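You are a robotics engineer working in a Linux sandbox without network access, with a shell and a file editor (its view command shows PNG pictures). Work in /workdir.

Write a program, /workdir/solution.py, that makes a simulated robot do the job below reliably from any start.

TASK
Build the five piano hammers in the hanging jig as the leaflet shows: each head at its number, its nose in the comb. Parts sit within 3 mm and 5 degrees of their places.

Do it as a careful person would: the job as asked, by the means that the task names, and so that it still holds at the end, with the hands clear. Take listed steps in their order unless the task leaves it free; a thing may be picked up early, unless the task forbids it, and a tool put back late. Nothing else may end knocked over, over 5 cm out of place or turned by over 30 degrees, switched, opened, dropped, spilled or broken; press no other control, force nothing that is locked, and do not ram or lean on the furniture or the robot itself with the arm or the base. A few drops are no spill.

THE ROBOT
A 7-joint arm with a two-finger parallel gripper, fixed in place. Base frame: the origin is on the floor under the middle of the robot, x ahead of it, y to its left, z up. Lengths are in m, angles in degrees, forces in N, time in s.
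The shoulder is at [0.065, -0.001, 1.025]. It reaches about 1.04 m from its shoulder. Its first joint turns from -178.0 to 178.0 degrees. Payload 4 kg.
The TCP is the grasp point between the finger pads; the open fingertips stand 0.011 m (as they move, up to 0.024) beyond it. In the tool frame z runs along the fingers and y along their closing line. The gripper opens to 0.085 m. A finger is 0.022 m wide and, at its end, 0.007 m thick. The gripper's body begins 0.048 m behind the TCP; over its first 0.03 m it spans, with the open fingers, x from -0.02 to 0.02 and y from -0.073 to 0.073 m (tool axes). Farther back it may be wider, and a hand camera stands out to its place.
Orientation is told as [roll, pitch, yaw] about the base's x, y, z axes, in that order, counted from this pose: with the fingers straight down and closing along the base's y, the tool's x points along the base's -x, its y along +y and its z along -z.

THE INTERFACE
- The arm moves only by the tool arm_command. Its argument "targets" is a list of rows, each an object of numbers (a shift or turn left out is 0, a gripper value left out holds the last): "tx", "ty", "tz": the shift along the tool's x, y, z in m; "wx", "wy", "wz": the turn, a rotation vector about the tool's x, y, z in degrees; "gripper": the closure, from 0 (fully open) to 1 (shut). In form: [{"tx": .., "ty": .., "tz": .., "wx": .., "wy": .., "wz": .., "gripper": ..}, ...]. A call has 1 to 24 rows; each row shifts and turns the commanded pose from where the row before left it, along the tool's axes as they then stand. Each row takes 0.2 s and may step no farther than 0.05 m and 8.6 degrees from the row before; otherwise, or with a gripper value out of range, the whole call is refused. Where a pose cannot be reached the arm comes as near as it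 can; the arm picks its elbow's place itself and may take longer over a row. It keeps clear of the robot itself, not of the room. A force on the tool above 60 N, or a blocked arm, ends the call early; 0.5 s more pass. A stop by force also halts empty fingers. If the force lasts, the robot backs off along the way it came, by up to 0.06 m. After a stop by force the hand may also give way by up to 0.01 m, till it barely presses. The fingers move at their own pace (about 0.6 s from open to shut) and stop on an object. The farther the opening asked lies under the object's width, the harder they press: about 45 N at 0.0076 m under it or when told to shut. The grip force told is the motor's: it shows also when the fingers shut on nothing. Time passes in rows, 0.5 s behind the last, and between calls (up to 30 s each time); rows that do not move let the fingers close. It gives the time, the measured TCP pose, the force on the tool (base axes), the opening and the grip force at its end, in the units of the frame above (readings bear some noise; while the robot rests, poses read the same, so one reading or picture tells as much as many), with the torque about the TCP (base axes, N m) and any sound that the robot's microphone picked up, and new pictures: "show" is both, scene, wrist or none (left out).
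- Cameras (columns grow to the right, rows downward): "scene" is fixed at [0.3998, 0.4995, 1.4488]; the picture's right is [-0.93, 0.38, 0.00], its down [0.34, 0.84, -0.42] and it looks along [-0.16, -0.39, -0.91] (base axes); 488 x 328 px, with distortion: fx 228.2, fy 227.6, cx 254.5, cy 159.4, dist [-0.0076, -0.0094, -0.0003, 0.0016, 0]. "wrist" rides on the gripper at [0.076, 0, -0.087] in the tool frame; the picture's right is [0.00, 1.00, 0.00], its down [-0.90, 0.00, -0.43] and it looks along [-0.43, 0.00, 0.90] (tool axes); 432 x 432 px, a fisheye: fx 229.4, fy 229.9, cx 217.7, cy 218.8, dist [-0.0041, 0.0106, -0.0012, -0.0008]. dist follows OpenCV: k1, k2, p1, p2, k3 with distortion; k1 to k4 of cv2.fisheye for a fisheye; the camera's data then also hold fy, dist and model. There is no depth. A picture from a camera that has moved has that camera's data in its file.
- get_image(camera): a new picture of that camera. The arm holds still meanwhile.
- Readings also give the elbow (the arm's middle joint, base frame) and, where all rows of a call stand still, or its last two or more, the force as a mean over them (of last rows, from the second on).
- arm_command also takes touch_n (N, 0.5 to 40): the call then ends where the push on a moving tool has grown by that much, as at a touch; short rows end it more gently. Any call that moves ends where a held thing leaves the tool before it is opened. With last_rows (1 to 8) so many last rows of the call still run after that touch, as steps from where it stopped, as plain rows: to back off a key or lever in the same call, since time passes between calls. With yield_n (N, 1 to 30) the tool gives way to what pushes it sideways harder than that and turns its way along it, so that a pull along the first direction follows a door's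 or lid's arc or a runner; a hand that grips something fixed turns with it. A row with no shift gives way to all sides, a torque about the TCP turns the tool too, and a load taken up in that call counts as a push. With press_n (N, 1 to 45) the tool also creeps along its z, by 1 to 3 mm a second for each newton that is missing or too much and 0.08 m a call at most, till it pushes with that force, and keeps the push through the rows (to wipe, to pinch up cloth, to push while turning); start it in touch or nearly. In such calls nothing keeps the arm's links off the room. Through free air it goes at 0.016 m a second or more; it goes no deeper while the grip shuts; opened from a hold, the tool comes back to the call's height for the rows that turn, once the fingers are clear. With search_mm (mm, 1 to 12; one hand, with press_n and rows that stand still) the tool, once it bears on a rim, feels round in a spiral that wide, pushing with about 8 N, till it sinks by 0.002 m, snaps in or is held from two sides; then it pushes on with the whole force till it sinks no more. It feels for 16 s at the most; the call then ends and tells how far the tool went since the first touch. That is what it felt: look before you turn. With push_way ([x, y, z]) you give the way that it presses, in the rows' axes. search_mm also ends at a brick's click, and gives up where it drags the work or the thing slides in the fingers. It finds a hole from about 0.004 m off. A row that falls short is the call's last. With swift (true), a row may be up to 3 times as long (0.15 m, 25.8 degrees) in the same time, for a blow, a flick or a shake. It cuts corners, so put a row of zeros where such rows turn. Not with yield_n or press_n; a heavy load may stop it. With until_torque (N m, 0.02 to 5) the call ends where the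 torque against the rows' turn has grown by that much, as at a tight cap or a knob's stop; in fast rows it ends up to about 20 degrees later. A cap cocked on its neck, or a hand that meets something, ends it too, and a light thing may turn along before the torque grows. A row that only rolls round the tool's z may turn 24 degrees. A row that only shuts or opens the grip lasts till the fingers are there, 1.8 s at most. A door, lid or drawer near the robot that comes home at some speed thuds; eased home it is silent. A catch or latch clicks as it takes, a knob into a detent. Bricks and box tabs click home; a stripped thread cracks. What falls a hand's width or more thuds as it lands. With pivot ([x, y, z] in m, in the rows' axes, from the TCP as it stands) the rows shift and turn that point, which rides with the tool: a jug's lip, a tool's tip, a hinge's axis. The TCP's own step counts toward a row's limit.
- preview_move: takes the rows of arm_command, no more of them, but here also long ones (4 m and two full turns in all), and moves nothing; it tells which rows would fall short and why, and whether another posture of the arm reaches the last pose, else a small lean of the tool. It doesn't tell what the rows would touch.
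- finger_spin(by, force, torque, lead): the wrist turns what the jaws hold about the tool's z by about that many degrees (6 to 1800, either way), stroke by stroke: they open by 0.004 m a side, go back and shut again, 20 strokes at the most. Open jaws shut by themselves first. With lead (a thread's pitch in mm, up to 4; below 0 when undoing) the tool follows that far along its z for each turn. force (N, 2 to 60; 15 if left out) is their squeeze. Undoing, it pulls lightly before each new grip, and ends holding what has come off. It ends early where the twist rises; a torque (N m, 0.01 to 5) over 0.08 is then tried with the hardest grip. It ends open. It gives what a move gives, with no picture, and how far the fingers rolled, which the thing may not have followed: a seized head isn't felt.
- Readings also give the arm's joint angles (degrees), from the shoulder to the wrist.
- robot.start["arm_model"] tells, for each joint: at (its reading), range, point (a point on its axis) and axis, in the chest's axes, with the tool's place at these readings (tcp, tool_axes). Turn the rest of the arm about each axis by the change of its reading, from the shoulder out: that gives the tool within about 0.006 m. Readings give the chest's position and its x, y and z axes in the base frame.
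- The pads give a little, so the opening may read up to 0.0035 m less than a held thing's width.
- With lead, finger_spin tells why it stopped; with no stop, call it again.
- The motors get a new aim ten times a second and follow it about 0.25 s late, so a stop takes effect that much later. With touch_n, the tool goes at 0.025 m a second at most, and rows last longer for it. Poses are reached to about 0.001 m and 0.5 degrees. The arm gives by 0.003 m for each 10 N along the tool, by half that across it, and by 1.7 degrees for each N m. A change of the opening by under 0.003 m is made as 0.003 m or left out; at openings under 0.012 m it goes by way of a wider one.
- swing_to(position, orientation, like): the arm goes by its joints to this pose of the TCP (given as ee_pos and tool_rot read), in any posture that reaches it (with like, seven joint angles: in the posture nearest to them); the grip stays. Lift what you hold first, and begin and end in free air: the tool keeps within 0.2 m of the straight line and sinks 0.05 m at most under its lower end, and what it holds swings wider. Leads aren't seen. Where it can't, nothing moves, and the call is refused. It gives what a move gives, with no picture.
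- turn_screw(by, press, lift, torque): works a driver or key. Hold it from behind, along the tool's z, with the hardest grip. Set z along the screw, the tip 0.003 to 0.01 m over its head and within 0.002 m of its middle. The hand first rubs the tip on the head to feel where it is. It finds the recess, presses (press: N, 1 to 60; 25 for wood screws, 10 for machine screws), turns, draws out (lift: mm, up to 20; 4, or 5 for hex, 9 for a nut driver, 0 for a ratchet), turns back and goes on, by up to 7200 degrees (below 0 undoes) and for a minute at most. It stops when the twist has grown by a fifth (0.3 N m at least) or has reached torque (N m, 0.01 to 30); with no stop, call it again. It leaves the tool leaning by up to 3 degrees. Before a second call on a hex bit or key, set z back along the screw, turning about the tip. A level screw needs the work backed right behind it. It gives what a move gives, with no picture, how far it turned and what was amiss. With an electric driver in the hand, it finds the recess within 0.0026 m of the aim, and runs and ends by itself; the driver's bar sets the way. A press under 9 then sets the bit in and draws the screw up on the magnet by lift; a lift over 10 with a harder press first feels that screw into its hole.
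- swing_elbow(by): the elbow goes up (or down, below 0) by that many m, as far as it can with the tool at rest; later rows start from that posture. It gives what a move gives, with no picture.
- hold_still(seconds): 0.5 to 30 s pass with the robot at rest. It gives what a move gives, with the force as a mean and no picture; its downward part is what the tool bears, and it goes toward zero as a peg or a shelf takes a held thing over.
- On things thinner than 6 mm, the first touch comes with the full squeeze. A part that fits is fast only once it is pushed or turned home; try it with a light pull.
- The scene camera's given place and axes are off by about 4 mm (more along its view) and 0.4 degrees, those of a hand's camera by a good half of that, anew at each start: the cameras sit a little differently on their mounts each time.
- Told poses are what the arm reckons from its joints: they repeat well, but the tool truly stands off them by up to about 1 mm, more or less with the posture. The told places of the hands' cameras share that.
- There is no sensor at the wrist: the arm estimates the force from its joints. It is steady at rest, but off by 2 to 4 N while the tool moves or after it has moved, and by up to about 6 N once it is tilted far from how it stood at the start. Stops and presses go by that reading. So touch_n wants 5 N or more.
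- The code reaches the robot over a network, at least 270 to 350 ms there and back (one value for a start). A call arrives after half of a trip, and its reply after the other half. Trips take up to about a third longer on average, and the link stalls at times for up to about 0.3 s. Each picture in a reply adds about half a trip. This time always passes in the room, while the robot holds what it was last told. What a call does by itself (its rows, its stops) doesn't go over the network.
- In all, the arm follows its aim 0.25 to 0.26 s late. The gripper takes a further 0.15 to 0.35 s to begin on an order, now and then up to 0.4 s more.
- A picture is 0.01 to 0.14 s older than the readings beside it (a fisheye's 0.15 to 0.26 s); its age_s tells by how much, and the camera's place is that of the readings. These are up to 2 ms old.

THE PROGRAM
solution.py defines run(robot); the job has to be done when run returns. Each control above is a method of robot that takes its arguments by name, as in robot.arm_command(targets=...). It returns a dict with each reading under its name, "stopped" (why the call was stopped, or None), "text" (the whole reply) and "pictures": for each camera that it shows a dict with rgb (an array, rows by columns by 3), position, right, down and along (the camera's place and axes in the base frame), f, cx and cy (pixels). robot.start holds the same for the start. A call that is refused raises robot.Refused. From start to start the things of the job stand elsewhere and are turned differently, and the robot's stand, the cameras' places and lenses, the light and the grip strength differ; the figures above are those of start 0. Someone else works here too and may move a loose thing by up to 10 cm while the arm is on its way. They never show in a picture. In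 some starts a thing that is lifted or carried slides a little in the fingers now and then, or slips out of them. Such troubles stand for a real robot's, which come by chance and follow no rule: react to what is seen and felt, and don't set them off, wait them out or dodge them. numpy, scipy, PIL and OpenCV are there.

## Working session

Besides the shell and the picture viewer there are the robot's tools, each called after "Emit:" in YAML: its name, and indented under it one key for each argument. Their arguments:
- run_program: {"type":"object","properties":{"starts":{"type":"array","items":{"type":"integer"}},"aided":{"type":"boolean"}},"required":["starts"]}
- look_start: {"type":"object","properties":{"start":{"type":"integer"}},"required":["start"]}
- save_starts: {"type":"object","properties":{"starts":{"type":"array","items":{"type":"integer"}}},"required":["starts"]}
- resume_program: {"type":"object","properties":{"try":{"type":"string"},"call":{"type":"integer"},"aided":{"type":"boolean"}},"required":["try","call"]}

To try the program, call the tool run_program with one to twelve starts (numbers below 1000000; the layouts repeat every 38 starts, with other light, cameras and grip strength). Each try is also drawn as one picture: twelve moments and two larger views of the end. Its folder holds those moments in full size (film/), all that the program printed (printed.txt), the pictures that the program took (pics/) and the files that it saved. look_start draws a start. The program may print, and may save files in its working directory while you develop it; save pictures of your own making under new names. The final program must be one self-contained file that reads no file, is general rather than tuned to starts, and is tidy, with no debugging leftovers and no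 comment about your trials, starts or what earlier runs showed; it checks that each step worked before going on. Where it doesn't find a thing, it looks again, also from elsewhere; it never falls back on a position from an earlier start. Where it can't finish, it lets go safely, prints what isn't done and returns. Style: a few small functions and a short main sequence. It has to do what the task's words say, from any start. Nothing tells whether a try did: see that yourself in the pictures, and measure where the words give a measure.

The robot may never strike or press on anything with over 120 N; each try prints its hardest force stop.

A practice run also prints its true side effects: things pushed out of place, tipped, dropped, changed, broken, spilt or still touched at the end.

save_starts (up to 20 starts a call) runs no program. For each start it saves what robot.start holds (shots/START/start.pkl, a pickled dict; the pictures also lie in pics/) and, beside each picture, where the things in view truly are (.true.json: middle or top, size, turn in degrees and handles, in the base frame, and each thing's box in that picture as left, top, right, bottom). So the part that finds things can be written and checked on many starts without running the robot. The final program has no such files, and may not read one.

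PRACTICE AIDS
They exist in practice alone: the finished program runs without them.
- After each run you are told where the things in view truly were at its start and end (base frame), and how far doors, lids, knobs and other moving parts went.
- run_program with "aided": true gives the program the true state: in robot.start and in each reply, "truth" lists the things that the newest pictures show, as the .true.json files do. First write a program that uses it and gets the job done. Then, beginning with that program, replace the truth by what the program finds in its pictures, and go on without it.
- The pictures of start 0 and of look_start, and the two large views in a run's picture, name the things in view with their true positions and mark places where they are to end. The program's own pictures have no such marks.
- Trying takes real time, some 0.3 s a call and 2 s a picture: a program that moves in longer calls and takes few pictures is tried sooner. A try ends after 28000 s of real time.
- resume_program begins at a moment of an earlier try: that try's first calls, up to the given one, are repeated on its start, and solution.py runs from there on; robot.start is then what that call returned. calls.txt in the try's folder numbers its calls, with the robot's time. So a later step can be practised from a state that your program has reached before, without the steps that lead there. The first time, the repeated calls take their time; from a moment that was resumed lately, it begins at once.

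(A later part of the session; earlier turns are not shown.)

Emit:
run_program:
  starts: [11,14,15,20,21,24,27,34,35,5,2,30]
  aided: true

```text
start 11: the program ran to its end; ended at 88 s after 43 calls; force stops 0; side effects: none; picture: runs/010_start11/film.png
truly, at the start (base frame, m): hammer butt middle [0.244, 0.155, 0.758], turned -149.0 degrees; hammer shank middle [0.368, 0.405, 0.803], turned -112.0 degrees; hammer head middle [0.438, 0.029, 0.753], turned 91.0 degrees; hammer butt middle [0.339, 0.209, 0.758], turned -83.0 degrees; hammer shank middle [0.405, 0.39, 0.803], turned -112.0 degrees; hammer head middle [0.281, 0.059, 0.754], turned -24.0 degrees; hammer butt middle [0.586, 0.384, 0.758], turned 73.0 degrees; hammer shank middle [0.442, 0.376, 0.803], turned -112.0 degrees; hammer head middle [0.566, -0.102, 0.778], turned -176.0 degrees; hammer butt middle [0.583, 0.28, 0.758], turned 58.0 degrees; hammer shank middle [0.479, 0.361, 0.803], turned -112.0 degrees; hammer head middle [0.434, -0.112, 0.778], turned -176.0 degrees; hammer butt middle [0.592, 0.434, 0.758], turned 136.0 degrees; hammer shank middle [0.516, 0.346, 0.803], turned -112.0 degrees; hammer head middle [0.478, -0.109, 0.778], turned -176.0 degrees; peg board middle [0.478, -0.107, 0.761], turned -86.0 degrees
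truly, at the end (base frame, m): hammer butt middle [0.244, 0.155, 0.758], turned -149.0 degrees; hammer shank middle [0.368, 0.405, 0.803], turned -112.0 degrees; hammer head middle [0.438, 0.029, 0.753], turned 91.0 degrees; hammer butt middle [0.339, 0.209, 0.758], turned -83.0 degrees; hammer shank middle [0.405, 0.39, 0.803], turned -112.0 degrees; hammer head middle [0.281, 0.059, 0.754], turned -24.0 degrees; hammer butt middle [0.586, 0.384, 0.758], turned 73.0 degrees; hammer shank middle [0.442, 0.376, 0.803], turned -112.0 degrees; hammer head middle [0.566, -0.102, 0.778], turned -176.0 degrees; hammer butt middle [0.583, 0.28, 0.758], turned 58.0 degrees; hammer shank middle [0.479, 0.361, 0.803], turned -112.0 degrees; hammer head middle [0.434, -0.112, 0.778], turned -176.0 degrees; hammer butt middle [0.592, 0.434, 0.758], turned 136.0 degrees; hammer shank middle [0.516, 0.346, 0.803], turned -112.0 degrees; hammer head middle [0.478, -0.109, 0.778], turned -176.0 degrees; peg board middle [0.478, -0.107, 0.761], turned -86.0 degrees

start 14: the program ran to its end; ended at 91 s after 43 calls; force stops 0; side effects: none; picture: runs/010_start14/film.png
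truly, at the start (base frame, m): hammer butt middle [0.313, -0.297, 0.758], turned 6.0 degrees; hammer shank middle [0.387, -0.261, 0.803], turned 177.0 degrees; hammer head middle [0.035, -0.37, 0.756], turned 1.0 degrees; hammer butt middle [0.097, -0.233, 0.758], turned 160.0 degrees; hammer shank middle [0.385, -0.301, 0.803], turned 177.0 degrees; hammer head middle [0.097, -0.304, 0.754], turned 83.0 degrees; hammer butt middle [0.366, -0.528, 0.758], turned 123.0 degrees; hammer shank middle [0.382, -0.341, 0.803], turned 177.0 degrees; hammer head middle [-0.111, -0.526, 0.778], turned 90.0 degrees; hammer butt middle [0.421, -0.627, 0.758], turned -153.0 degrees; hammer shank middle [0.38, -0.381, 0.803], turned 177.0 degrees; hammer head middle [-0.111, -0.394, 0.778], turned 90.0 degrees; hammer butt middle [0.237, -0.322, 0.758], turned 42.0 degrees; hammer shank middle [0.378, -0.42, 0.803], turned 177.0 degrees; hammer head middle [-0.111, -0.438, 0.778], turned 90.0 degrees; peg board middle [-0.109, -0.438, 0.761], turned 180.0 degrees
truly, at the end (base frame, m): hammer butt middle [0.313, -0.297, 0.758], turned 6.0 degrees; hammer shank middle [0.387, -0.261, 0.803], turned 177.0 degrees; hammer head middle [0.035, -0.37, 0.756], turned 1.0 degrees; hammer butt middle [0.097, -0.233, 0.758], turned 160.0 degrees; hammer shank middle [0.385, -0.301, 0.803], turned 177.0 degrees; hammer head middle [0.097, -0.304, 0.754], turned 83.0 degrees; hammer butt middle [0.366, -0.528, 0.758], turned 123.0 degrees; hammer shank middle [0.382, -0.341, 0.803], turned 177.0 degrees; hammer head middle [-0.111, -0.526, 0.778], turned 90.0 degrees; hammer butt middle [0.421, -0.627, 0.758], turned -153.0 degrees; hammer shank middle [0.38, -0.381, 0.803], turned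 177.0 degrees; hammer head middle [-0.111, -0.394, 0.778], turned 90.0 degrees; hammer butt middle [0.237, -0.322, 0.758], turned 42.0 degrees; hammer shank middle [0.378, -0.42, 0.803], turned 177.0 degrees; hammer head middle [-0.111, -0.438, 0.778], turned 90.0 degrees; peg board middle [-0.109, -0.438, 0.761], turned 180.0 degrees

start 15: the program ran to its end; ended at 94 s after 35 calls; force stops 0; side effects: none; picture: runs/010_start15/film.png
truly, at the start (base frame, m): hammer butt middle [0.566, 0.205, 0.758], turned 158.0 degrees; hammer shank middle [0.314, 0.132, 0.803], turned -95.0 degrees; hammer head middle [0.565, -0.331, 0.778], turned 170.0 degrees; hammer butt middle [0.339, 0.071, 0.758], turned -92.0 degrees; hammer shank middle [0.354, 0.129, 0.803], turned -95.0 degrees; hammer head middle [0.382, -0.327, 0.753], turned -10.0 degrees; hammer butt middle [0.646, -0.046, 0.758], turned -93.0 degrees; hammer shank middle [0.394, 0.126, 0.803], turned -95.0 degrees; hammer head middle [0.609, -0.339, 0.778], turned 170.0 degrees; hammer butt middle [0.616, 0.044, 0.758], turned 40.0 degrees; hammer shank middle [0.434, 0.123, 0.803], turned -95.0 degrees; hammer head middle [0.479, -0.316, 0.778], turned 170.0 degrees; hammer butt middle [0.776, 0.129, 0.758], turned -15.0 degrees; hammer shank middle [0.474, 0.119, 0.803], turned -95.0 degrees; hammer head middle [0.522, -0.323, 0.778], turned 170.0 degrees; treble key block middle [0.462, 0.377, 0.784], turned -90.0 degrees
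truly, at the end (base frame, m): hammer butt middle [0.566, 0.205, 0.758], turned 158.0 degrees; hammer shank middle [0.314, 0.132, 0.803], turned -95.0 degrees; hammer head middle [0.565, -0.331, 0.778], turned 170.0 degrees; hammer butt middle [0.339, 0.071, 0.758], turned -92.0 degrees; hammer shank middle [0.354, 0.129, 0.803], turned -95.0 degrees; hammer head middle [0.382, -0.327, 0.753], turned -10.0 degrees; hammer butt middle [0.646, -0.046, 0.758], turned -93.0 degrees; hammer shank middle [0.394, 0.126, 0.803], turned -95.0 degrees; hammer head middle [0.609, -0.339, 0.778], turned 170.0 degrees; hammer butt middle [0.616, 0.044, 0.758], turned 40.0 degrees; hammer shank middle [0.434, 0.123, 0.803], turned -95.0 degrees; hammer head middle [0.479, -0.316, 0.778], turned 170.0 degrees; hammer butt middle [0.776, 0.129, 0.758], turned -15.0 degrees; hammer shank middle [0.474, 0.119, 0.803], turned -95.0 degrees; hammer head middle [0.522, -0.323, 0.778], turned 170.0 degrees; peg board middle [0.522, -0.322, 0.761], turned -100.0 degrees

start 20: the program ran to its end; ended at 98 s after 43 calls; force stops 0; side effects: none; picture: runs/010_start20/film.png
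truly, at the start (base frame, m): hammer butt middle [0.325, -0.203, 0.758], turned 105.0 degrees; hammer shank middle [0.337, -0.32, 0.803], turned 164.0 degrees; hammer head middle [-0.022, -0.395, 0.752], turned 0.0 degrees; hammer butt middle [0.396, -0.35, 0.758], turned 10.0 degrees; hammer shank middle [0.327, -0.359, 0.803], turned 164.0 degrees; hammer head middle [-0.105, -0.22, 0.754], turned 48.0 degrees; hammer butt middle [0.283, -0.555, 0.758], turned -6.0 degrees; hammer shank middle [0.316, -0.397, 0.803], turned 164.0 degrees; hammer head middle [-0.144, -0.535, 0.778], turned 81.0 degrees; hammer butt middle [0.407, -0.496, 0.758], turned -147.0 degrees; hammer shank middle [0.305, -0.436, 0.803], turned 164.0 degrees; hammer head middle [-0.122, -0.405, 0.778], turned 81.0 degrees; hammer butt middle [0.152, -0.234, 0.758], turned -29.0 degrees; hammer shank middle [0.294, -0.474, 0.803], turned 164.0 degrees; hammer head middle [-0.129, -0.448, 0.778], turned 81.0 degrees
truly, at the end (base frame, m): hammer butt middle [0.325, -0.203, 0.758], turned 105.0 degrees; hammer shank middle [0.337, -0.32, 0.803], turned 164.0 degrees; hammer head middle [-0.022, -0.395, 0.752], turned 0.0 degrees; hammer butt middle [0.396, -0.35, 0.758], turned 10.0 degrees; hammer shank middle [0.327, -0.359, 0.803], turned 164.0 degrees; hammer head middle [-0.105, -0.22, 0.754], turned 48.0 degrees; hammer butt middle [0.283, -0.555, 0.758], turned -6.0 degrees; hammer shank middle [0.316, -0.397, 0.803], turned 164.0 degrees; hammer head middle [-0.144, -0.535, 0.778], turned 81.0 degrees; hammer butt middle [0.407, -0.496, 0.758], turned -147.0 degrees; hammer shank middle [0.305, -0.436, 0.803], turned 164.0 degrees; hammer head middle [-0.122, -0.405, 0.778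], turned 81.0 degrees; hammer butt middle [0.152, -0.234, 0.758], turned -29.0 degrees; hammer shank middle [0.294, -0.474, 0.803], turned 164.0 degrees; hammer head middle [-0.129, -0.448, 0.778], turned 81.0 degrees; soft pedal middle [-0.275, -0.341, 0.748], turned 180.0 degrees

start 21: the program ran to its end; ended at 87 s after 43 calls; force stops 0; side effects: none; picture: runs/010_start21/film.png
truly, at the start (base frame, m): hammer butt middle [0.294, 0.376, 0.758], turned -118.0 degrees; hammer shank middle [0.424, 0.302, 0.803], turned -71.0 degrees; hammer head middle [0.547, -0.137, 0.759], turned 99.0 degrees; hammer butt middle [0.398, 0.029, 0.758], turned -124.0 degrees; hammer shank middle [0.462, 0.314, 0.803], turned -71.0 degrees; hammer head middle [0.372, -0.114, 0.745], turned 114.0 degrees; hammer butt middle [0.405, 0.241, 0.758], turned -104.0 degrees; hammer shank middle [0.5, 0.327, 0.803], turned -71.0 degrees; hammer head middle [0.59, -0.087, 0.778], turned 179.0 degrees; hammer butt middle [0.317, 0.189, 0.758], turned -7.0 degrees; hammer shank middle [0.538, 0.34, 0.803], turned -71.0 degrees; hammer head middle [0.458, -0.085, 0.778], turned 179.0 degrees; hammer butt middle [0.651, 0.262, 0.758], turned -147.0 degrees; hammer shank middle [0.576, 0.353, 0.803], turned -71.0 degrees; hammer head middle [0.502, -0.085, 0.778], turned 179.0 degrees
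truly, at the end (base frame, m): hammer butt middle [0.294, 0.376, 0.758], turned -118.0 degrees; hammer shank middle [0.424, 0.302, 0.803], turned -71.0 degrees; hammer head middle [0.547, -0.137, 0.759], turned 99.0 degrees; hammer butt middle [0.398, 0.029, 0.758], turned -124.0 degrees; hammer shank middle [0.462, 0.314, 0.803], turned -71.0 degrees; hammer head middle [0.372, -0.114, 0.745], turned 114.0 degrees; hammer butt middle [0.405, 0.241, 0.758], turned -104.0 degrees; hammer shank middle [0.5, 0.327, 0.803], turned -71.0 degrees; hammer head middle [0.59, -0.087, 0.778], turned 179.0 degrees; hammer butt middle [0.317, 0.189, 0.758], turned -7.0 degrees; hammer shank middle [0.538, 0.34, 0.803], turned -71.0 degrees; hammer head middle [0.458, -0.085, 0.778], turned 179.0 degrees; hammer butt middle [0.651, 0.262, 0.758], turned -147.0 degrees; hammer shank middle [0.576, 0.353, 0.803], turned -71.0 degrees; hammer head middle [0.502, -0.085, 0.778], turned 179.0 degrees; peg board middle [0.502, -0.084, 0.761], turned -91.0 degrees

start 24: the program ran to its end; ended at 94 s after 43 calls; force stops 0; side effects: none; picture: runs/010_start24/film.png
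truly, at the start (base frame, m): hammer butt middle [0.452, -0.366, 0.758], turned 10.0 degrees; hammer shank middle [0.364, -0.338, 0.803], turned -169.0 degrees; hammer head middle [0.038, -0.401, 0.757], turned 75.0 degrees; hammer butt middle [0.145, -0.304, 0.758], turned -121.0 degrees; hammer shank middle [0.372, -0.377, 0.803], turned -169.0 degrees; hammer head middle [-0.13, -0.287, 0.754], turned 10.0 degrees; hammer butt middle [0.219, -0.308, 0.758], turned -27.0 degrees; hammer shank middle [0.379, -0.416, 0.803], turned -169.0 degrees; hammer head middle [-0.062, -0.458, 0.778], turned 90.0 degrees; hammer butt middle [0.494, -0.4, 0.758], turned 177.0 degrees; hammer shank middle [0.386, -0.455, 0.803], turned -169.0 degrees; hammer head middle [-0.062, -0.326, 0.778], turned 90.0 degrees; hammer butt middle [0.203, -0.526, 0.758], turned -175.0 degrees; hammer shank middle [0.394, -0.495, 0.803], turned -169.0 degrees; hammer head middle [-0.062, -0.37, 0.778], turned 90.0 degrees; shank block middle [0.379, -0.416, 0.754], turned -169.0 degrees
truly, at the end (base frame, m): hammer butt middle [0.452, -0.366, 0.758], turned 10.0 degrees; hammer shank middle [0.364, -0.338, 0.803], turned -169.0 degrees; hammer head middle [0.038, -0.401, 0.757], turned 75.0 degrees; hammer butt middle [0.145, -0.304, 0.758], turned -121.0 degrees; hammer shank middle [0.372, -0.377, 0.803], turned -169.0 degrees; hammer head middle [-0.13, -0.287, 0.754], turned 10.0 degrees; hammer butt middle [0.219, -0.308, 0.758], turned -27.0 degrees; hammer shank middle [0.379, -0.416, 0.803], turned -169.0 degrees; hammer head middle [-0.062, -0.458, 0.778], turned 90.0 degrees; hammer butt middle [0.494, -0.4, 0.758], turned 177.0 degrees; hammer shank middle [0.386, -0.455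, 0.803], turned -169.0 degrees; hammer head middle [-0.062, -0.326, 0.778], turned 90.0 degrees; hammer butt middle [0.203, -0.526, 0.758], turned -175.0 degrees; hammer shank middle [0.394, -0.495, 0.803], turned -169.0 degrees; hammer head middle [-0.062, -0.37, 0.778], turned 90.0 degrees; peg board middle [-0.06, -0.37, 0.761], turned 180.0 degrees

start 27: the program ran to its end; ended at 99 s after 43 calls; force stops 0; side effects: none; picture: runs/010_start27/film.png
truly, at the start (base frame, m): hammer butt middle [0.241, -0.523, 0.758], turned 131.0 degrees; hammer shank middle [0.226, -0.273, 0.803], turned -174.0 degrees; hammer head middle [-0.08, -0.378, 0.752], turned 16.0 degrees; hammer butt middle [0.022, -0.318, 0.758], turned -37.0 degrees; hammer shank middle [0.23, -0.313, 0.803], turned -174.0 degrees; hammer head middle [-0.059, -0.255, 0.754], turned -168.0 degrees; hammer butt middle [0.33, -0.193, 0.758], turned -103.0 degrees; hammer shank middle [0.235, -0.352, 0.803], turned -174.0 degrees; hammer head middle [-0.175, -0.456, 0.778], turned 95.0 degrees; hammer butt middle [0.089, -0.284, 0.758], turned 37.0 degrees; hammer shank middle [0.239, -0.392, 0.803], turned -174.0 degrees; hammer head middle [-0.188, -0.324, 0.778], turned 95.0 degrees; hammer butt middle [0.326, -0.431, 0.758], turned -21.0 degrees; hammer shank middle [0.244, -0.432, 0.803], turned -174.0 degrees; hammer head middle [-0.184, -0.368, 0.778], turned 95.0 degrees; treble key block middle [0.527, -0.362, 0.784], turned -180.0 degrees
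truly, at the end (base frame, m): hammer butt middle [0.241, -0.523, 0.758], turned 131.0 degrees; hammer shank middle [0.226, -0.273, 0.803], turned -174.0 degrees; hammer head middle [-0.08, -0.378, 0.752], turned 16.0 degrees; hammer butt middle [0.022, -0.318, 0.758], turned -37.0 degrees; hammer shank middle [0.23, -0.313, 0.803], turned -174.0 degrees; hammer head middle [-0.059, -0.255, 0.754], turned -168.0 degrees; hammer butt middle [0.33, -0.193, 0.758], turned -103.0 degrees; hammer shank middle [0.235, -0.352, 0.803], turned -174.0 degrees; hammer head middle [-0.175, -0.456, 0.778], turned 95.0 degrees; hammer butt middle [0.089, -0.284, 0.758], turned 37.0 degrees; hammer shank middle [0.239, -0.392, 0.803], turned -174.0 degrees; hammer head middle [-0.188, -0.324, 0.778], turned 95.0 degrees; hammer butt middle [0.326, -0.431, 0.758], turned -21.0 degrees; hammer shank middle [0.244, -0.432, 0.803], turned -174.0 degrees; hammer head middle [-0.184, -0.368, 0.778], turned 95.0 degrees; peg board middle [-0.182, -0.368, 0.761], turned -175.0 degrees

start 34: the program ran to its end; ended at 99 s after 43 calls; force stops 0; side effects: none; picture: runs/010_start34/film.png
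truly, at the start (base frame, m): hammer butt middle [0.329, -0.276, 0.758], turned -160.0 degrees; hammer shank middle [0.349, -0.348, 0.803], turned -153.0 degrees; hammer head middle [-0.009, -0.414, 0.755], turned -176.0 degrees; hammer butt middle [0.149, -0.306, 0.758], turned -137.0 degrees; hammer shank middle [0.367, -0.384, 0.803], turned -153.0 degrees; hammer head middle [-0.061, -0.208, 0.754], turned 91.0 degrees; hammer butt middle [0.421, -0.227, 0.758], turned -75.0 degrees; hammer shank middle [0.386, -0.419, 0.803], turned -153.0 degrees; hammer head middle [-0.067, -0.462, 0.778], turned 93.0 degrees; hammer butt middle [0.238, -0.576, 0.758], turned 153.0 degrees; hammer shank middle [0.404, -0.455, 0.803], turned -153.0 degrees; hammer head middle [-0.074, -0.331, 0.778], turned 93.0 degrees; hammer butt middle [0.336, -0.573, 0.758], turned 156.0 degrees; hammer shank middle [0.422, -0.49, 0.803], turned -153.0 degrees; hammer head middle [-0.072, -0.374, 0.778], turned 93.0 degrees
truly, at the end (base frame, m): hammer butt middle [0.329, -0.276, 0.758], turned -160.0 degrees; hammer head middle [-0.009, -0.414, 0.755], turned -176.0 degrees; hammer butt middle [0.149, -0.306, 0.758], turned -137.0 degrees; hammer head middle [-0.061, -0.208, 0.754], turned 91.0 degrees; hammer butt middle [0.421, -0.227, 0.758], turned -75.0 degrees; hammer head middle [-0.067, -0.462, 0.778], turned 93.0 degrees; hammer butt middle [0.238, -0.576, 0.758], turned 153.0 degrees; hammer head middle [-0.074, -0.331, 0.778], turned 93.0 degrees; hammer butt middle [0.336, -0.573, 0.758], turned 156.0 degrees; hammer head middle [-0.072, -0.374, 0.778], turned 93.0 degrees; peg board middle [-0.07, -0.374, 0.761], turned -177.0 degrees; soft pedal middle [-0.225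, -0.341, 0.748], turned 180.0 degrees; sustain pedal middle [-0.289, -0.319, 0.748], turned 180.0 degrees; sostenuto pedal middle [-0.348, -0.341, 0.747], turned 180.0 degrees

start 35: the program ran to its end; ended at 85 s after 43 calls; force stops 0; side effects: none; picture: runs/010_start35/film.png
truly, at the start (base frame, m): hammer butt middle [0.292, 0.377, 0.758], turned -16.0 degrees; hammer shank middle [0.379, 0.244, 0.803], turned -71.0 degrees; hammer head middle [0.517, -0.072, 0.754], turned -90.0 degrees; hammer butt middle [0.378, 0.143, 0.758], turned 19.0 degrees; hammer shank middle [0.417, 0.257, 0.803], turned -71.0 degrees; hammer head middle [0.322, -0.176, 0.755], turned -19.0 degrees; hammer butt middle [0.666, 0.359, 0.758], turned -41.0 degrees; hammer shank middle [0.455, 0.269, 0.803], turned -71.0 degrees; hammer head middle [0.535, -0.222, 0.778], turned 161.0 degrees; hammer butt middle [0.606, 0.329, 0.758], turned 176.0 degrees; hammer shank middle [0.493, 0.282, 0.803], turned -71.0 degrees; hammer head middle [0.41, -0.179, 0.778], turned 161.0 degrees; hammer butt middle [0.511, 0.367, 0.758], turned -129.0 degrees; hammer shank middle [0.531, 0.295, 0.803], turned -71.0 degrees; hammer head middle [0.452, -0.194, 0.778], turned 161.0 degrees; peg board middle [0.452, -0.192, 0.761], turned -109.0 degrees
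truly, at the end (base frame, m): hammer butt middle [0.292, 0.377, 0.758], turned -16.0 degrees; hammer shank middle [0.379, 0.244, 0.803], turned -71.0 degrees; hammer head middle [0.517, -0.072, 0.754], turned -90.0 degrees; hammer butt middle [0.378, 0.143, 0.758], turned 19.0 degrees; hammer shank middle [0.417, 0.257, 0.803], turned -71.0 degrees; hammer head middle [0.322, -0.176, 0.755], turned -19.0 degrees; hammer butt middle [0.666, 0.359, 0.758], turned -41.0 degrees; hammer shank middle [0.455, 0.269, 0.803], turned -71.0 degrees; hammer head middle [0.535, -0.222, 0.778], turned 161.0 degrees; hammer butt middle [0.606, 0.329, 0.758], turned 176.0 degrees; hammer shank middle [0.493, 0.282, 0.803], turned -71.0 degrees; hammer head middle [0.41, -0.179, 0.778], turned 161.0 degrees; hammer butt middle [0.511, 0.367, 0.758], turned -129.0 degrees; hammer shank middle [0.531, 0.295, 0.803], turned -71.0 degrees; hammer head middle [0.452, -0.194, 0.778], turned 161.0 degrees; peg board middle [0.452, -0.192, 0.761], turned -109.0 degrees

start 5: the program ran to its end; ended at 81 s after 43 calls; force stops 0; side effects: none; picture: runs/010_start5/film.png
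truly, at the start (base frame, m): hammer butt middle [0.235, 0.157, 0.758], turned -178.0 degrees; hammer shank middle [0.3, 0.284, 0.803], turned -83.0 degrees; hammer head middle [0.495, -0.091, 0.756], turned 71.0 degrees; hammer butt middle [0.422, 0.351, 0.758], turned 90.0 degrees; hammer shank middle [0.339, 0.289, 0.803], turned -83.0 degrees; hammer head middle [0.28, -0.159, 0.755], turned -12.0 degrees; hammer butt middle [0.38, 0.216, 0.758], turned -39.0 degrees; hammer shank middle [0.379, 0.294, 0.803], turned -83.0 degrees; hammer head middle [0.489, -0.218, 0.778], turned 168.0 degrees; hammer butt middle [0.532, 0.242, 0.758], turned 11.0 degrees; hammer shank middle [0.419, 0.298, 0.803], turned -83.0 degrees; hammer head middle [0.36, -0.19, 0.778], turned 168.0 degrees; hammer butt middle [0.584, 0.119, 0.758], turned 156.0 degrees; hammer shank middle [0.459, 0.303, 0.803], turned -83.0 degrees; hammer head middle [0.403, -0.199, 0.778], turned 168.0 degrees; shank block middle [0.379, 0.294, 0.754], turned -83.0 degrees
truly, at the end (base frame, m): hammer butt middle [0.235, 0.157, 0.758], turned -178.0 degrees; hammer shank middle [0.3, 0.284, 0.803], turned -83.0 degrees; hammer head middle [0.495, -0.091, 0.756], turned 71.0 degrees; hammer butt middle [0.422, 0.351, 0.758], turned 90.0 degrees; hammer shank middle [0.339, 0.289, 0.803], turned -83.0 degrees; hammer head middle [0.28, -0.159, 0.755], turned -12.0 degrees; hammer butt middle [0.38, 0.216, 0.758], turned -39.0 degrees; hammer shank middle [0.379, 0.294, 0.803], turned -83.0 degrees; hammer head middle [0.489, -0.218, 0.778], turned 168.0 degrees; hammer butt middle [0.532, 0.242, 0.758], turned 11.0 degrees; hammer shank middle [0.419, 0.298, 0.803], turned -83.0 degrees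; hammer head middle [0.36, -0.19, 0.778], turned 168.0 degrees; hammer butt middle [0.584, 0.119, 0.758], turned 156.0 degrees; hammer head middle [0.403, -0.199, 0.778], turned 168.0 degrees; peg board middle [0.404, -0.197, 0.761], turned -102.0 degrees; soft pedal middle [0.391, -0.324, 0.748], turned -90.0 degrees

start 2: the program ran to its end; ended at 75 s after 35 calls; force stops 0; side effects: none; picture: runs/010_start2/film.png
truly, at the start (base frame, m): hammer butt middle [0.283, 0.238, 0.758], turned -52.0 degrees; hammer shank middle [0.357, 0.425, 0.803], turned -65.0 degrees; hammer head middle [0.465, -0.04, 0.778], turned 168.0 degrees; hammer butt middle [0.594, 0.477, 0.758], turned 52.0 degrees; hammer shank middle [0.393, 0.442, 0.803], turned -65.0 degrees; hammer head middle [0.247, -0.038, 0.754], turned 33.0 degrees; hammer butt middle [0.418, 0.355, 0.758], turned 46.0 degrees; hammer shank middle [0.43, 0.459, 0.803], turned -65.0 degrees; hammer head middle [0.508, -0.049, 0.778], turned 168.0 degrees; hammer butt middle [0.348, 0.113, 0.758], turned 78.0 degrees; hammer shank middle [0.466, 0.475, 0.803], turned -65.0 degrees; hammer head middle [0.379, -0.022, 0.778], turned 168.0 degrees; hammer butt middle [0.272, 0.501, 0.758], turned 67.0 degrees; hammer shank middle [0.502, 0.492, 0.803], turned -65.0 degrees; hammer head middle [0.422, -0.031, 0.778], turned 168.0 degrees; leaflet middle [0.718, 0.145, 0.873], turned -76.0 degrees
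truly, at the end (base frame, m): hammer butt middle [0.283, 0.238, 0.758], turned -52.0 degrees; hammer shank middle [0.357, 0.425, 0.803], turned -65.0 degrees; hammer head middle [0.465, -0.04, 0.778], turned 168.0 degrees; hammer butt middle [0.594, 0.477, 0.758], turned 52.0 degrees; hammer shank middle [0.393, 0.442, 0.803], turned -65.0 degrees; hammer head middle [0.247, -0.038, 0.754], turned 33.0 degrees; hammer butt middle [0.418, 0.355, 0.758], turned 46.0 degrees; hammer shank middle [0.43, 0.459, 0.803], turned -65.0 degrees; hammer head middle [0.508, -0.049, 0.778], turned 168.0 degrees; hammer butt middle [0.348, 0.113, 0.758], turned 78.0 degrees; hammer shank middle [0.466, 0.475, 0.803], turned -65.0 degrees; hammer head middle [0.379, -0.022, 0.778], turned 168.0 degrees; hammer butt middle [0.272, 0.501, 0.758], turned 67.0 degrees; hammer shank middle [0.502, 0.492, 0.803], turned -65.0 degrees; hammer head middle [0.422, -0.031, 0.778], turned 168.0 degrees; peg board middle [0.422, -0.029, 0.761], turned -102.0 degrees

start 30: the program ran to its end; ended at 86 s after 43 calls; force stops 0; side effects: none; picture: runs/010_start30/film.png
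truly, at the start (base frame, m): hammer butt middle [0.29, 0.503, 0.758], turned -66.0 degrees; hammer shank middle [0.306, 0.387, 0.803], turned -81.0 degrees; hammer head middle [0.538, -0.096, 0.756], turned 149.0 degrees; hammer butt middle [0.648, 0.416, 0.758], turned -2.0 degrees; hammer shank middle [0.346, 0.393, 0.803], turned -81.0 degrees; hammer head middle [0.258, -0.036, 0.752], turned -73.0 degrees; hammer butt middle [0.425, 0.207, 0.758], turned 40.0 degrees; hammer shank middle [0.385, 0.4, 0.803], turned -81.0 degrees; hammer head middle [0.504, 0.004, 0.778], turned -180.0 degrees; hammer butt middle [0.483, 0.498, 0.758], turned -58.0 degrees; hammer shank middle [0.425, 0.406, 0.803], turned -81.0 degrees; hammer head middle [0.372, 0.003, 0.778], turned -180.0 degrees; hammer butt middle [0.619, 0.177, 0.758], turned -119.0 degrees; hammer shank middle [0.464, 0.412, 0.803], turned -81.0 degrees; hammer head middle [0.416, 0.004, 0.778], turned -180.0 degrees; shank block middle [0.385, 0.4, 0.754], turned -81.0 degrees
truly, at the end (base frame, m): hammer butt middle [0.29, 0.503, 0.758], turned -66.0 degrees; hammer shank middle [0.306, 0.387, 0.803], turned -81.0 degrees; hammer head middle [0.538, -0.096, 0.756], turned 149.0 degrees; hammer butt middle [0.648, 0.416, 0.758], turned -2.0 degrees; hammer shank middle [0.346, 0.393, 0.803], turned -81.0 degrees; hammer head middle [0.258, -0.036, 0.752], turned -73.0 degrees; hammer butt middle [0.425, 0.207, 0.758], turned 40.0 degrees; hammer shank middle [0.385, 0.4, 0.803], turned -81.0 degrees; hammer head middle [0.504, 0.004, 0.778], turned -180.0 degrees; hammer butt middle [0.483, 0.498, 0.758], turned -58.0 degrees; hammer shank middle [0.425, 0.406, 0.803], turned -81.0 degrees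; hammer head middle [0.372, 0.003, 0.778], turned -180.0 degrees; hammer butt middle [0.619, 0.177, 0.758], turned -119.0 degrees; hammer shank middle [0.464, 0.412, 0.803], turned -81.0 degrees; hammer head middle [0.416, 0.004, 0.778], turned -180.0 degrees; peg board middle [0.416, 0.005, 0.761], turned -90.0 degrees
```

```bash
cd /workdir && ls && cat geo.py && cat lib1.py
```

```text
caljig.py
findjig.py
fitlib.py
geo.py
jigfit.pkl
jigs.pkl
lib0.py
lib1.py
mont.py
pics
runs
shots
solution.py
start0
truths.py
up.py
v
import numpy as np, cv2, pickle
from scipy.spatial.transform import Rotation as Rot
def pose(p=(0,0,0),R=np.eye(3)):
    T=np.eye(4);T[:3,:3]=R;T[:3,3]=p;return T
def rz(a): return Rot.from_euler('z',a,degrees=True).as_matrix()
def twist(v): return pose(v[:3],Rot.from_rotvec(v[3:]).as_matrix())
def app(T,P): return np.asarray(P)@T[:3,:3].T+T[:3,3]
class View:
    def __init__(s,pic):
        s.pic=pic; s.rgb=pic['rgb']
        R=np.array([pic['right'],pic['down'],pic['along']]).T
        s.T0=pose(pic['position'],Rot.from_matrix(R).as_matrix()); s.fix=np.eye(4)
    @property
    def T(s): return s.T0@s.fix
    def lens(s,c):
        p=s.pic;k=p['dist']
        r=np.hypot(c[...,0],c[...,1])+1e-12
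        if p['model']=='fisheye':
            t=np.arctan2(r,c[...,2]);t2=t*t
            g=t*(1+t2*(k[0]+t2*(k[1]+t2*(k[2]+t2*k[3]))))/r
            x,y=c[...,0]*g,c[...,1]*g
        else:
            z=np.maximum(c[...,2],.3*r);x,y=c[...,0]/z,c[...,1]/z;r2=x*x+y*y
            g=1+np.minimum(r2,2)*(k[0]+np.minimum(r2,2)*k[1])
            x,y=x*g+2*k[2]*x*y+k[3]*(r2+2*x*x),y*g+k[2]*(r2+2*y*y)+2*k[3]*x*y
        return np.stack([p['f']*x+p['cx'],p['fy']*y+p['cy']],-1)
    def proj(s,P):
        T=s.T;return s.lens((np.asarray(P)-T[:3,3])@T[:3,:3])
    def ortho(s,T,xr,yr,res):
        "picture of plane z=0 of frame T; columns = x, rows = -y"
        X,Y=np.meshgrid(np.arange(xr[0],xr[1],res),np.arange(yr[1],yr[0],-res))
        uv=s.proj(app(T,np.stack([X,Y,0*X],-1))).astype(np.float32)
        return cv2.remap(s.rgb,uv[...,0],uv[...,1],cv2.INTER_CUBIC)
def grid(im,xr,yr,res,step=.005):
    im=im.copy();o=im.copy()
    for x in np.arange(np.ceil(xr[0]/step)*step,xr[1],step):
        c=int(round((x-xr[0])/res));cv2.line(o,(c,0),(c,im.shape[0]),(0,0,255),1)
        if round(x/step)%2==0: cv2.putText(im,'%d'%round(x*1000),(c+1,11),0,.4,(0,0,255));cv2.putText(o,'%d'%round(x*1000),(c+1,11),0,.4,(0,0,255))
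    for y in np.arange(np.ceil(yr[0]/step)*step,yr[1],step):
        c=int(round((yr[1]-y)/res));cv2.line(o,(0,c),(im.shape[1],c),(0,0,255),1)
        if round(y/step)%2==0: cv2.putText(im,'%d'%round(y*1000),(1,c-1),0,.4,(0,0,255));cv2.putText(o,'%d'%round(y*1000),(1,c-1),0,.4,(0,0,255))
    return cv2.addWeighted(im,.7,o,.3,0)
def save(f,im): cv2.imwrite(f,im[...,::-1])
def load(run):
    L=pickle.load(open(run+'/log.pkl','rb'));out=[]
    for tag,r,rd in L:
        v=View(r['pictures']['wrist']);v.tag=tag;v.truth=r.get('truth');v.rd=rd;out.append(v)
    return out
from scipy.optimize import least_squares
def tri(obs):
    r=least_squares(lambda P:np.concatenate([v.proj(P)-np.array(uv) for v,uv in obs]),[.5,.1,.8]);return r.x.round(4),np.abs(r.fun).max().round(1)
import numpy as np, cv2, pickle
from scipy.spatial.transform import Rotation as Rot
UP=np.array([0,0,1.]);R0=np.diag([-1.,1,-1])
def pose(p=(0,0,0),R=np.eye(3)):
    T=np.eye(4);T[:3,:3]=R;T[:3,3]=p;return T
def rz(a): return Rot.from_euler('z',a,degrees=True).as_matrix()
def app(T,P): return np.asarray(P)@T[:3,:3].T+T[:3,3]
def down(yaw,pitch=0,roll=0): return Rot.from_euler('xyz',[roll,pitch,yaw],degrees=True).as_matrix()@R0
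def u(a): return np.array([np.cos(np.radians(a)),np.sin(np.radians(a)),0])
class Chain:
    def __init__(s,start):
        m=start['arm_model'];C=pose(start['chest position'],np.array(start['chest axes']).T)
        s.at=np.radians(m['at']);s.lim=np.radians(m['range']);s.pt=app(C,m['point']);s.ax=np.array(m['axis'])@C[:3,:3].T
        s.ax/=np.linalg.norm(s.ax,axis=1)[:,None]
        s.tool=C@pose(m['tcp'],Rot.from_matrix(np.array(m['tool_axes']).T).as_matrix())
    def fk(s,Q):
        n=len(Q);R=np.tile(np.eye(3),(n,1,1));t=np.zeros((n,3));P=[];A=[]
        for i in range(7):
            P.append(R@s.pt[i]+t);A.append(R@s.ax[i])
            K=np.cross(np.eye(3),s.ax[i]);a=(Q[:,i]-s.at[i])[:,None,None]
            R=R@(np.eye(3)+np.sin(a)*K+(1-np.cos(a))*(K@K));t=P[-1]-R@s.pt[i]
        return R@s.tool[:3,:3],R@s.tool[:3,3]+t,np.stack(P,1),np.stack(A,1)
    def strain(s,Q):
        margin=np.radians([20,10,20,8,25,10,35]);w=np.array([0,0,1,0,.5,0,0])
        over=np.maximum(Q-s.lim[:,1]+margin,0)+np.minimum(Q-s.lim[:,0]-margin,0)
        return np.hstack([Q*w,1.5*over/margin]),w**2+(over!=0)*(1.5/margin)**2,Q*w**2+over*(1.5/margin)**2
    def solve(s,T,Q,steps=40,easy=1.):
        for _ in range(steps):
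            R,p,P,A=s.fk(Q)
            e=np.hstack([(T[:,:3,3]-p)*4,Rot.from_matrix(T[:,:3,:3]@R.transpose(0,2,1)).as_rotvec()])*100
            J=np.concatenate([np.cross(A,p[:,None]-P)*4,A],2)*100
            r,h,g=s.strain(Q)
            d=np.linalg.solve(J@J.transpose(0,2,1)+(easy*h+1)[:,None]*np.eye(7),(J@e[...,None])-easy*g[...,None])[...,0]
            Q=np.clip(Q+d/np.maximum(1,abs(d).max(1,keepdims=True)/.4),*s.lim.T)
        return Q,(r**2).sum(1)+(e**2).sum(1)*10
    def postures(s,T):
        T=np.reshape(T,(-1,4,4));az=np.arctan2(T[:,1,3]-s.pt[0,1],T[:,0,3]-s.pt[0,0])
        seeds=np.radians([[0,30,0,95,0,60,100],[0,30,0,95,0,60,-100]])
        Q=(seeds[:,None]+az[:,None]*np.eye(7)[0]).reshape(-1,7)
        Q,c=s.solve(np.tile(T,(2,1,1)),Q);Q=Q.reshape(2,-1,7);c=c.reshape(2,-1);k=c.argmin(0);i=np.arange(len(T))
        return Q[k,i],c[k,i]
class Arm:
    def __init__(s,robot):
        s.robot=robot;s.r=robot.start;s.T=s.measured();s.log=[];s.ch=Chain(robot.start)
    def measured(s): return pose(s.r['ee_pos'],down(*s.r['tool_rot'][::-1]))
    def rep(s,k):
        M=s.measured();print(k,s.T[:3,3].round(3),'err',((M-s.T)[:3,3]*1000).round(1),np.degrees(Rot.from_matrix(M[:3,:3]@s.T[:3,:3].T).as_rotvec()).round(1),s.r['joint angles'],s.r['stopped'],s.r['t'])
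    def swing(s,T):
        Q,c=s.ch.postures(T)
        try: s.r=s.robot.swing_to(position=T[:3,3].tolist(),orientation=Rot.from_matrix(T[:3,:3]@R0).as_euler('xyz',degrees=True).tolist(),like=np.degrees(Q[0]).tolist())
        except s.robot.Refused as e: print('refused',e,np.degrees(Q[0]).round(),c);return False
        s.T=T;s.rep('swing');print('    like',np.degrees(Q[0]).round(),c.round(2));return True
    def line(s,T,rest=1):
        d=T[:3,3]-s.T[:3,3];rv=Rot.from_matrix(s.T[:3,:3].T@T[:3,:3]).as_rotvec()
        n=int(max(1,np.ceil(np.linalg.norm(d)/.045),np.ceil(np.degrees(np.linalg.norm(rv))/8)))
        rows=[dict(zip(('tx','ty','tz','wx','wy','wz'),np.r_[(s.T[:3,:3]@Rot.from_rotvec(rv*i/n).as_matrix()).T@d/n,np.degrees(rv)/n].tolist())) for i in range(n)]+[{}]*rest
        for i in range(0,len(rows),24): s.r=s.robot.arm_command(targets=rows[i:i+24])
        s.T=T;s.rep('line')
    def look(s,tag=''):
        r=s.robot.get_image(camera='wrist');s.log.append((tag,r,s.r));return r
    def save(s): pickle.dump(s.log,open('log.pkl','wb'))
```

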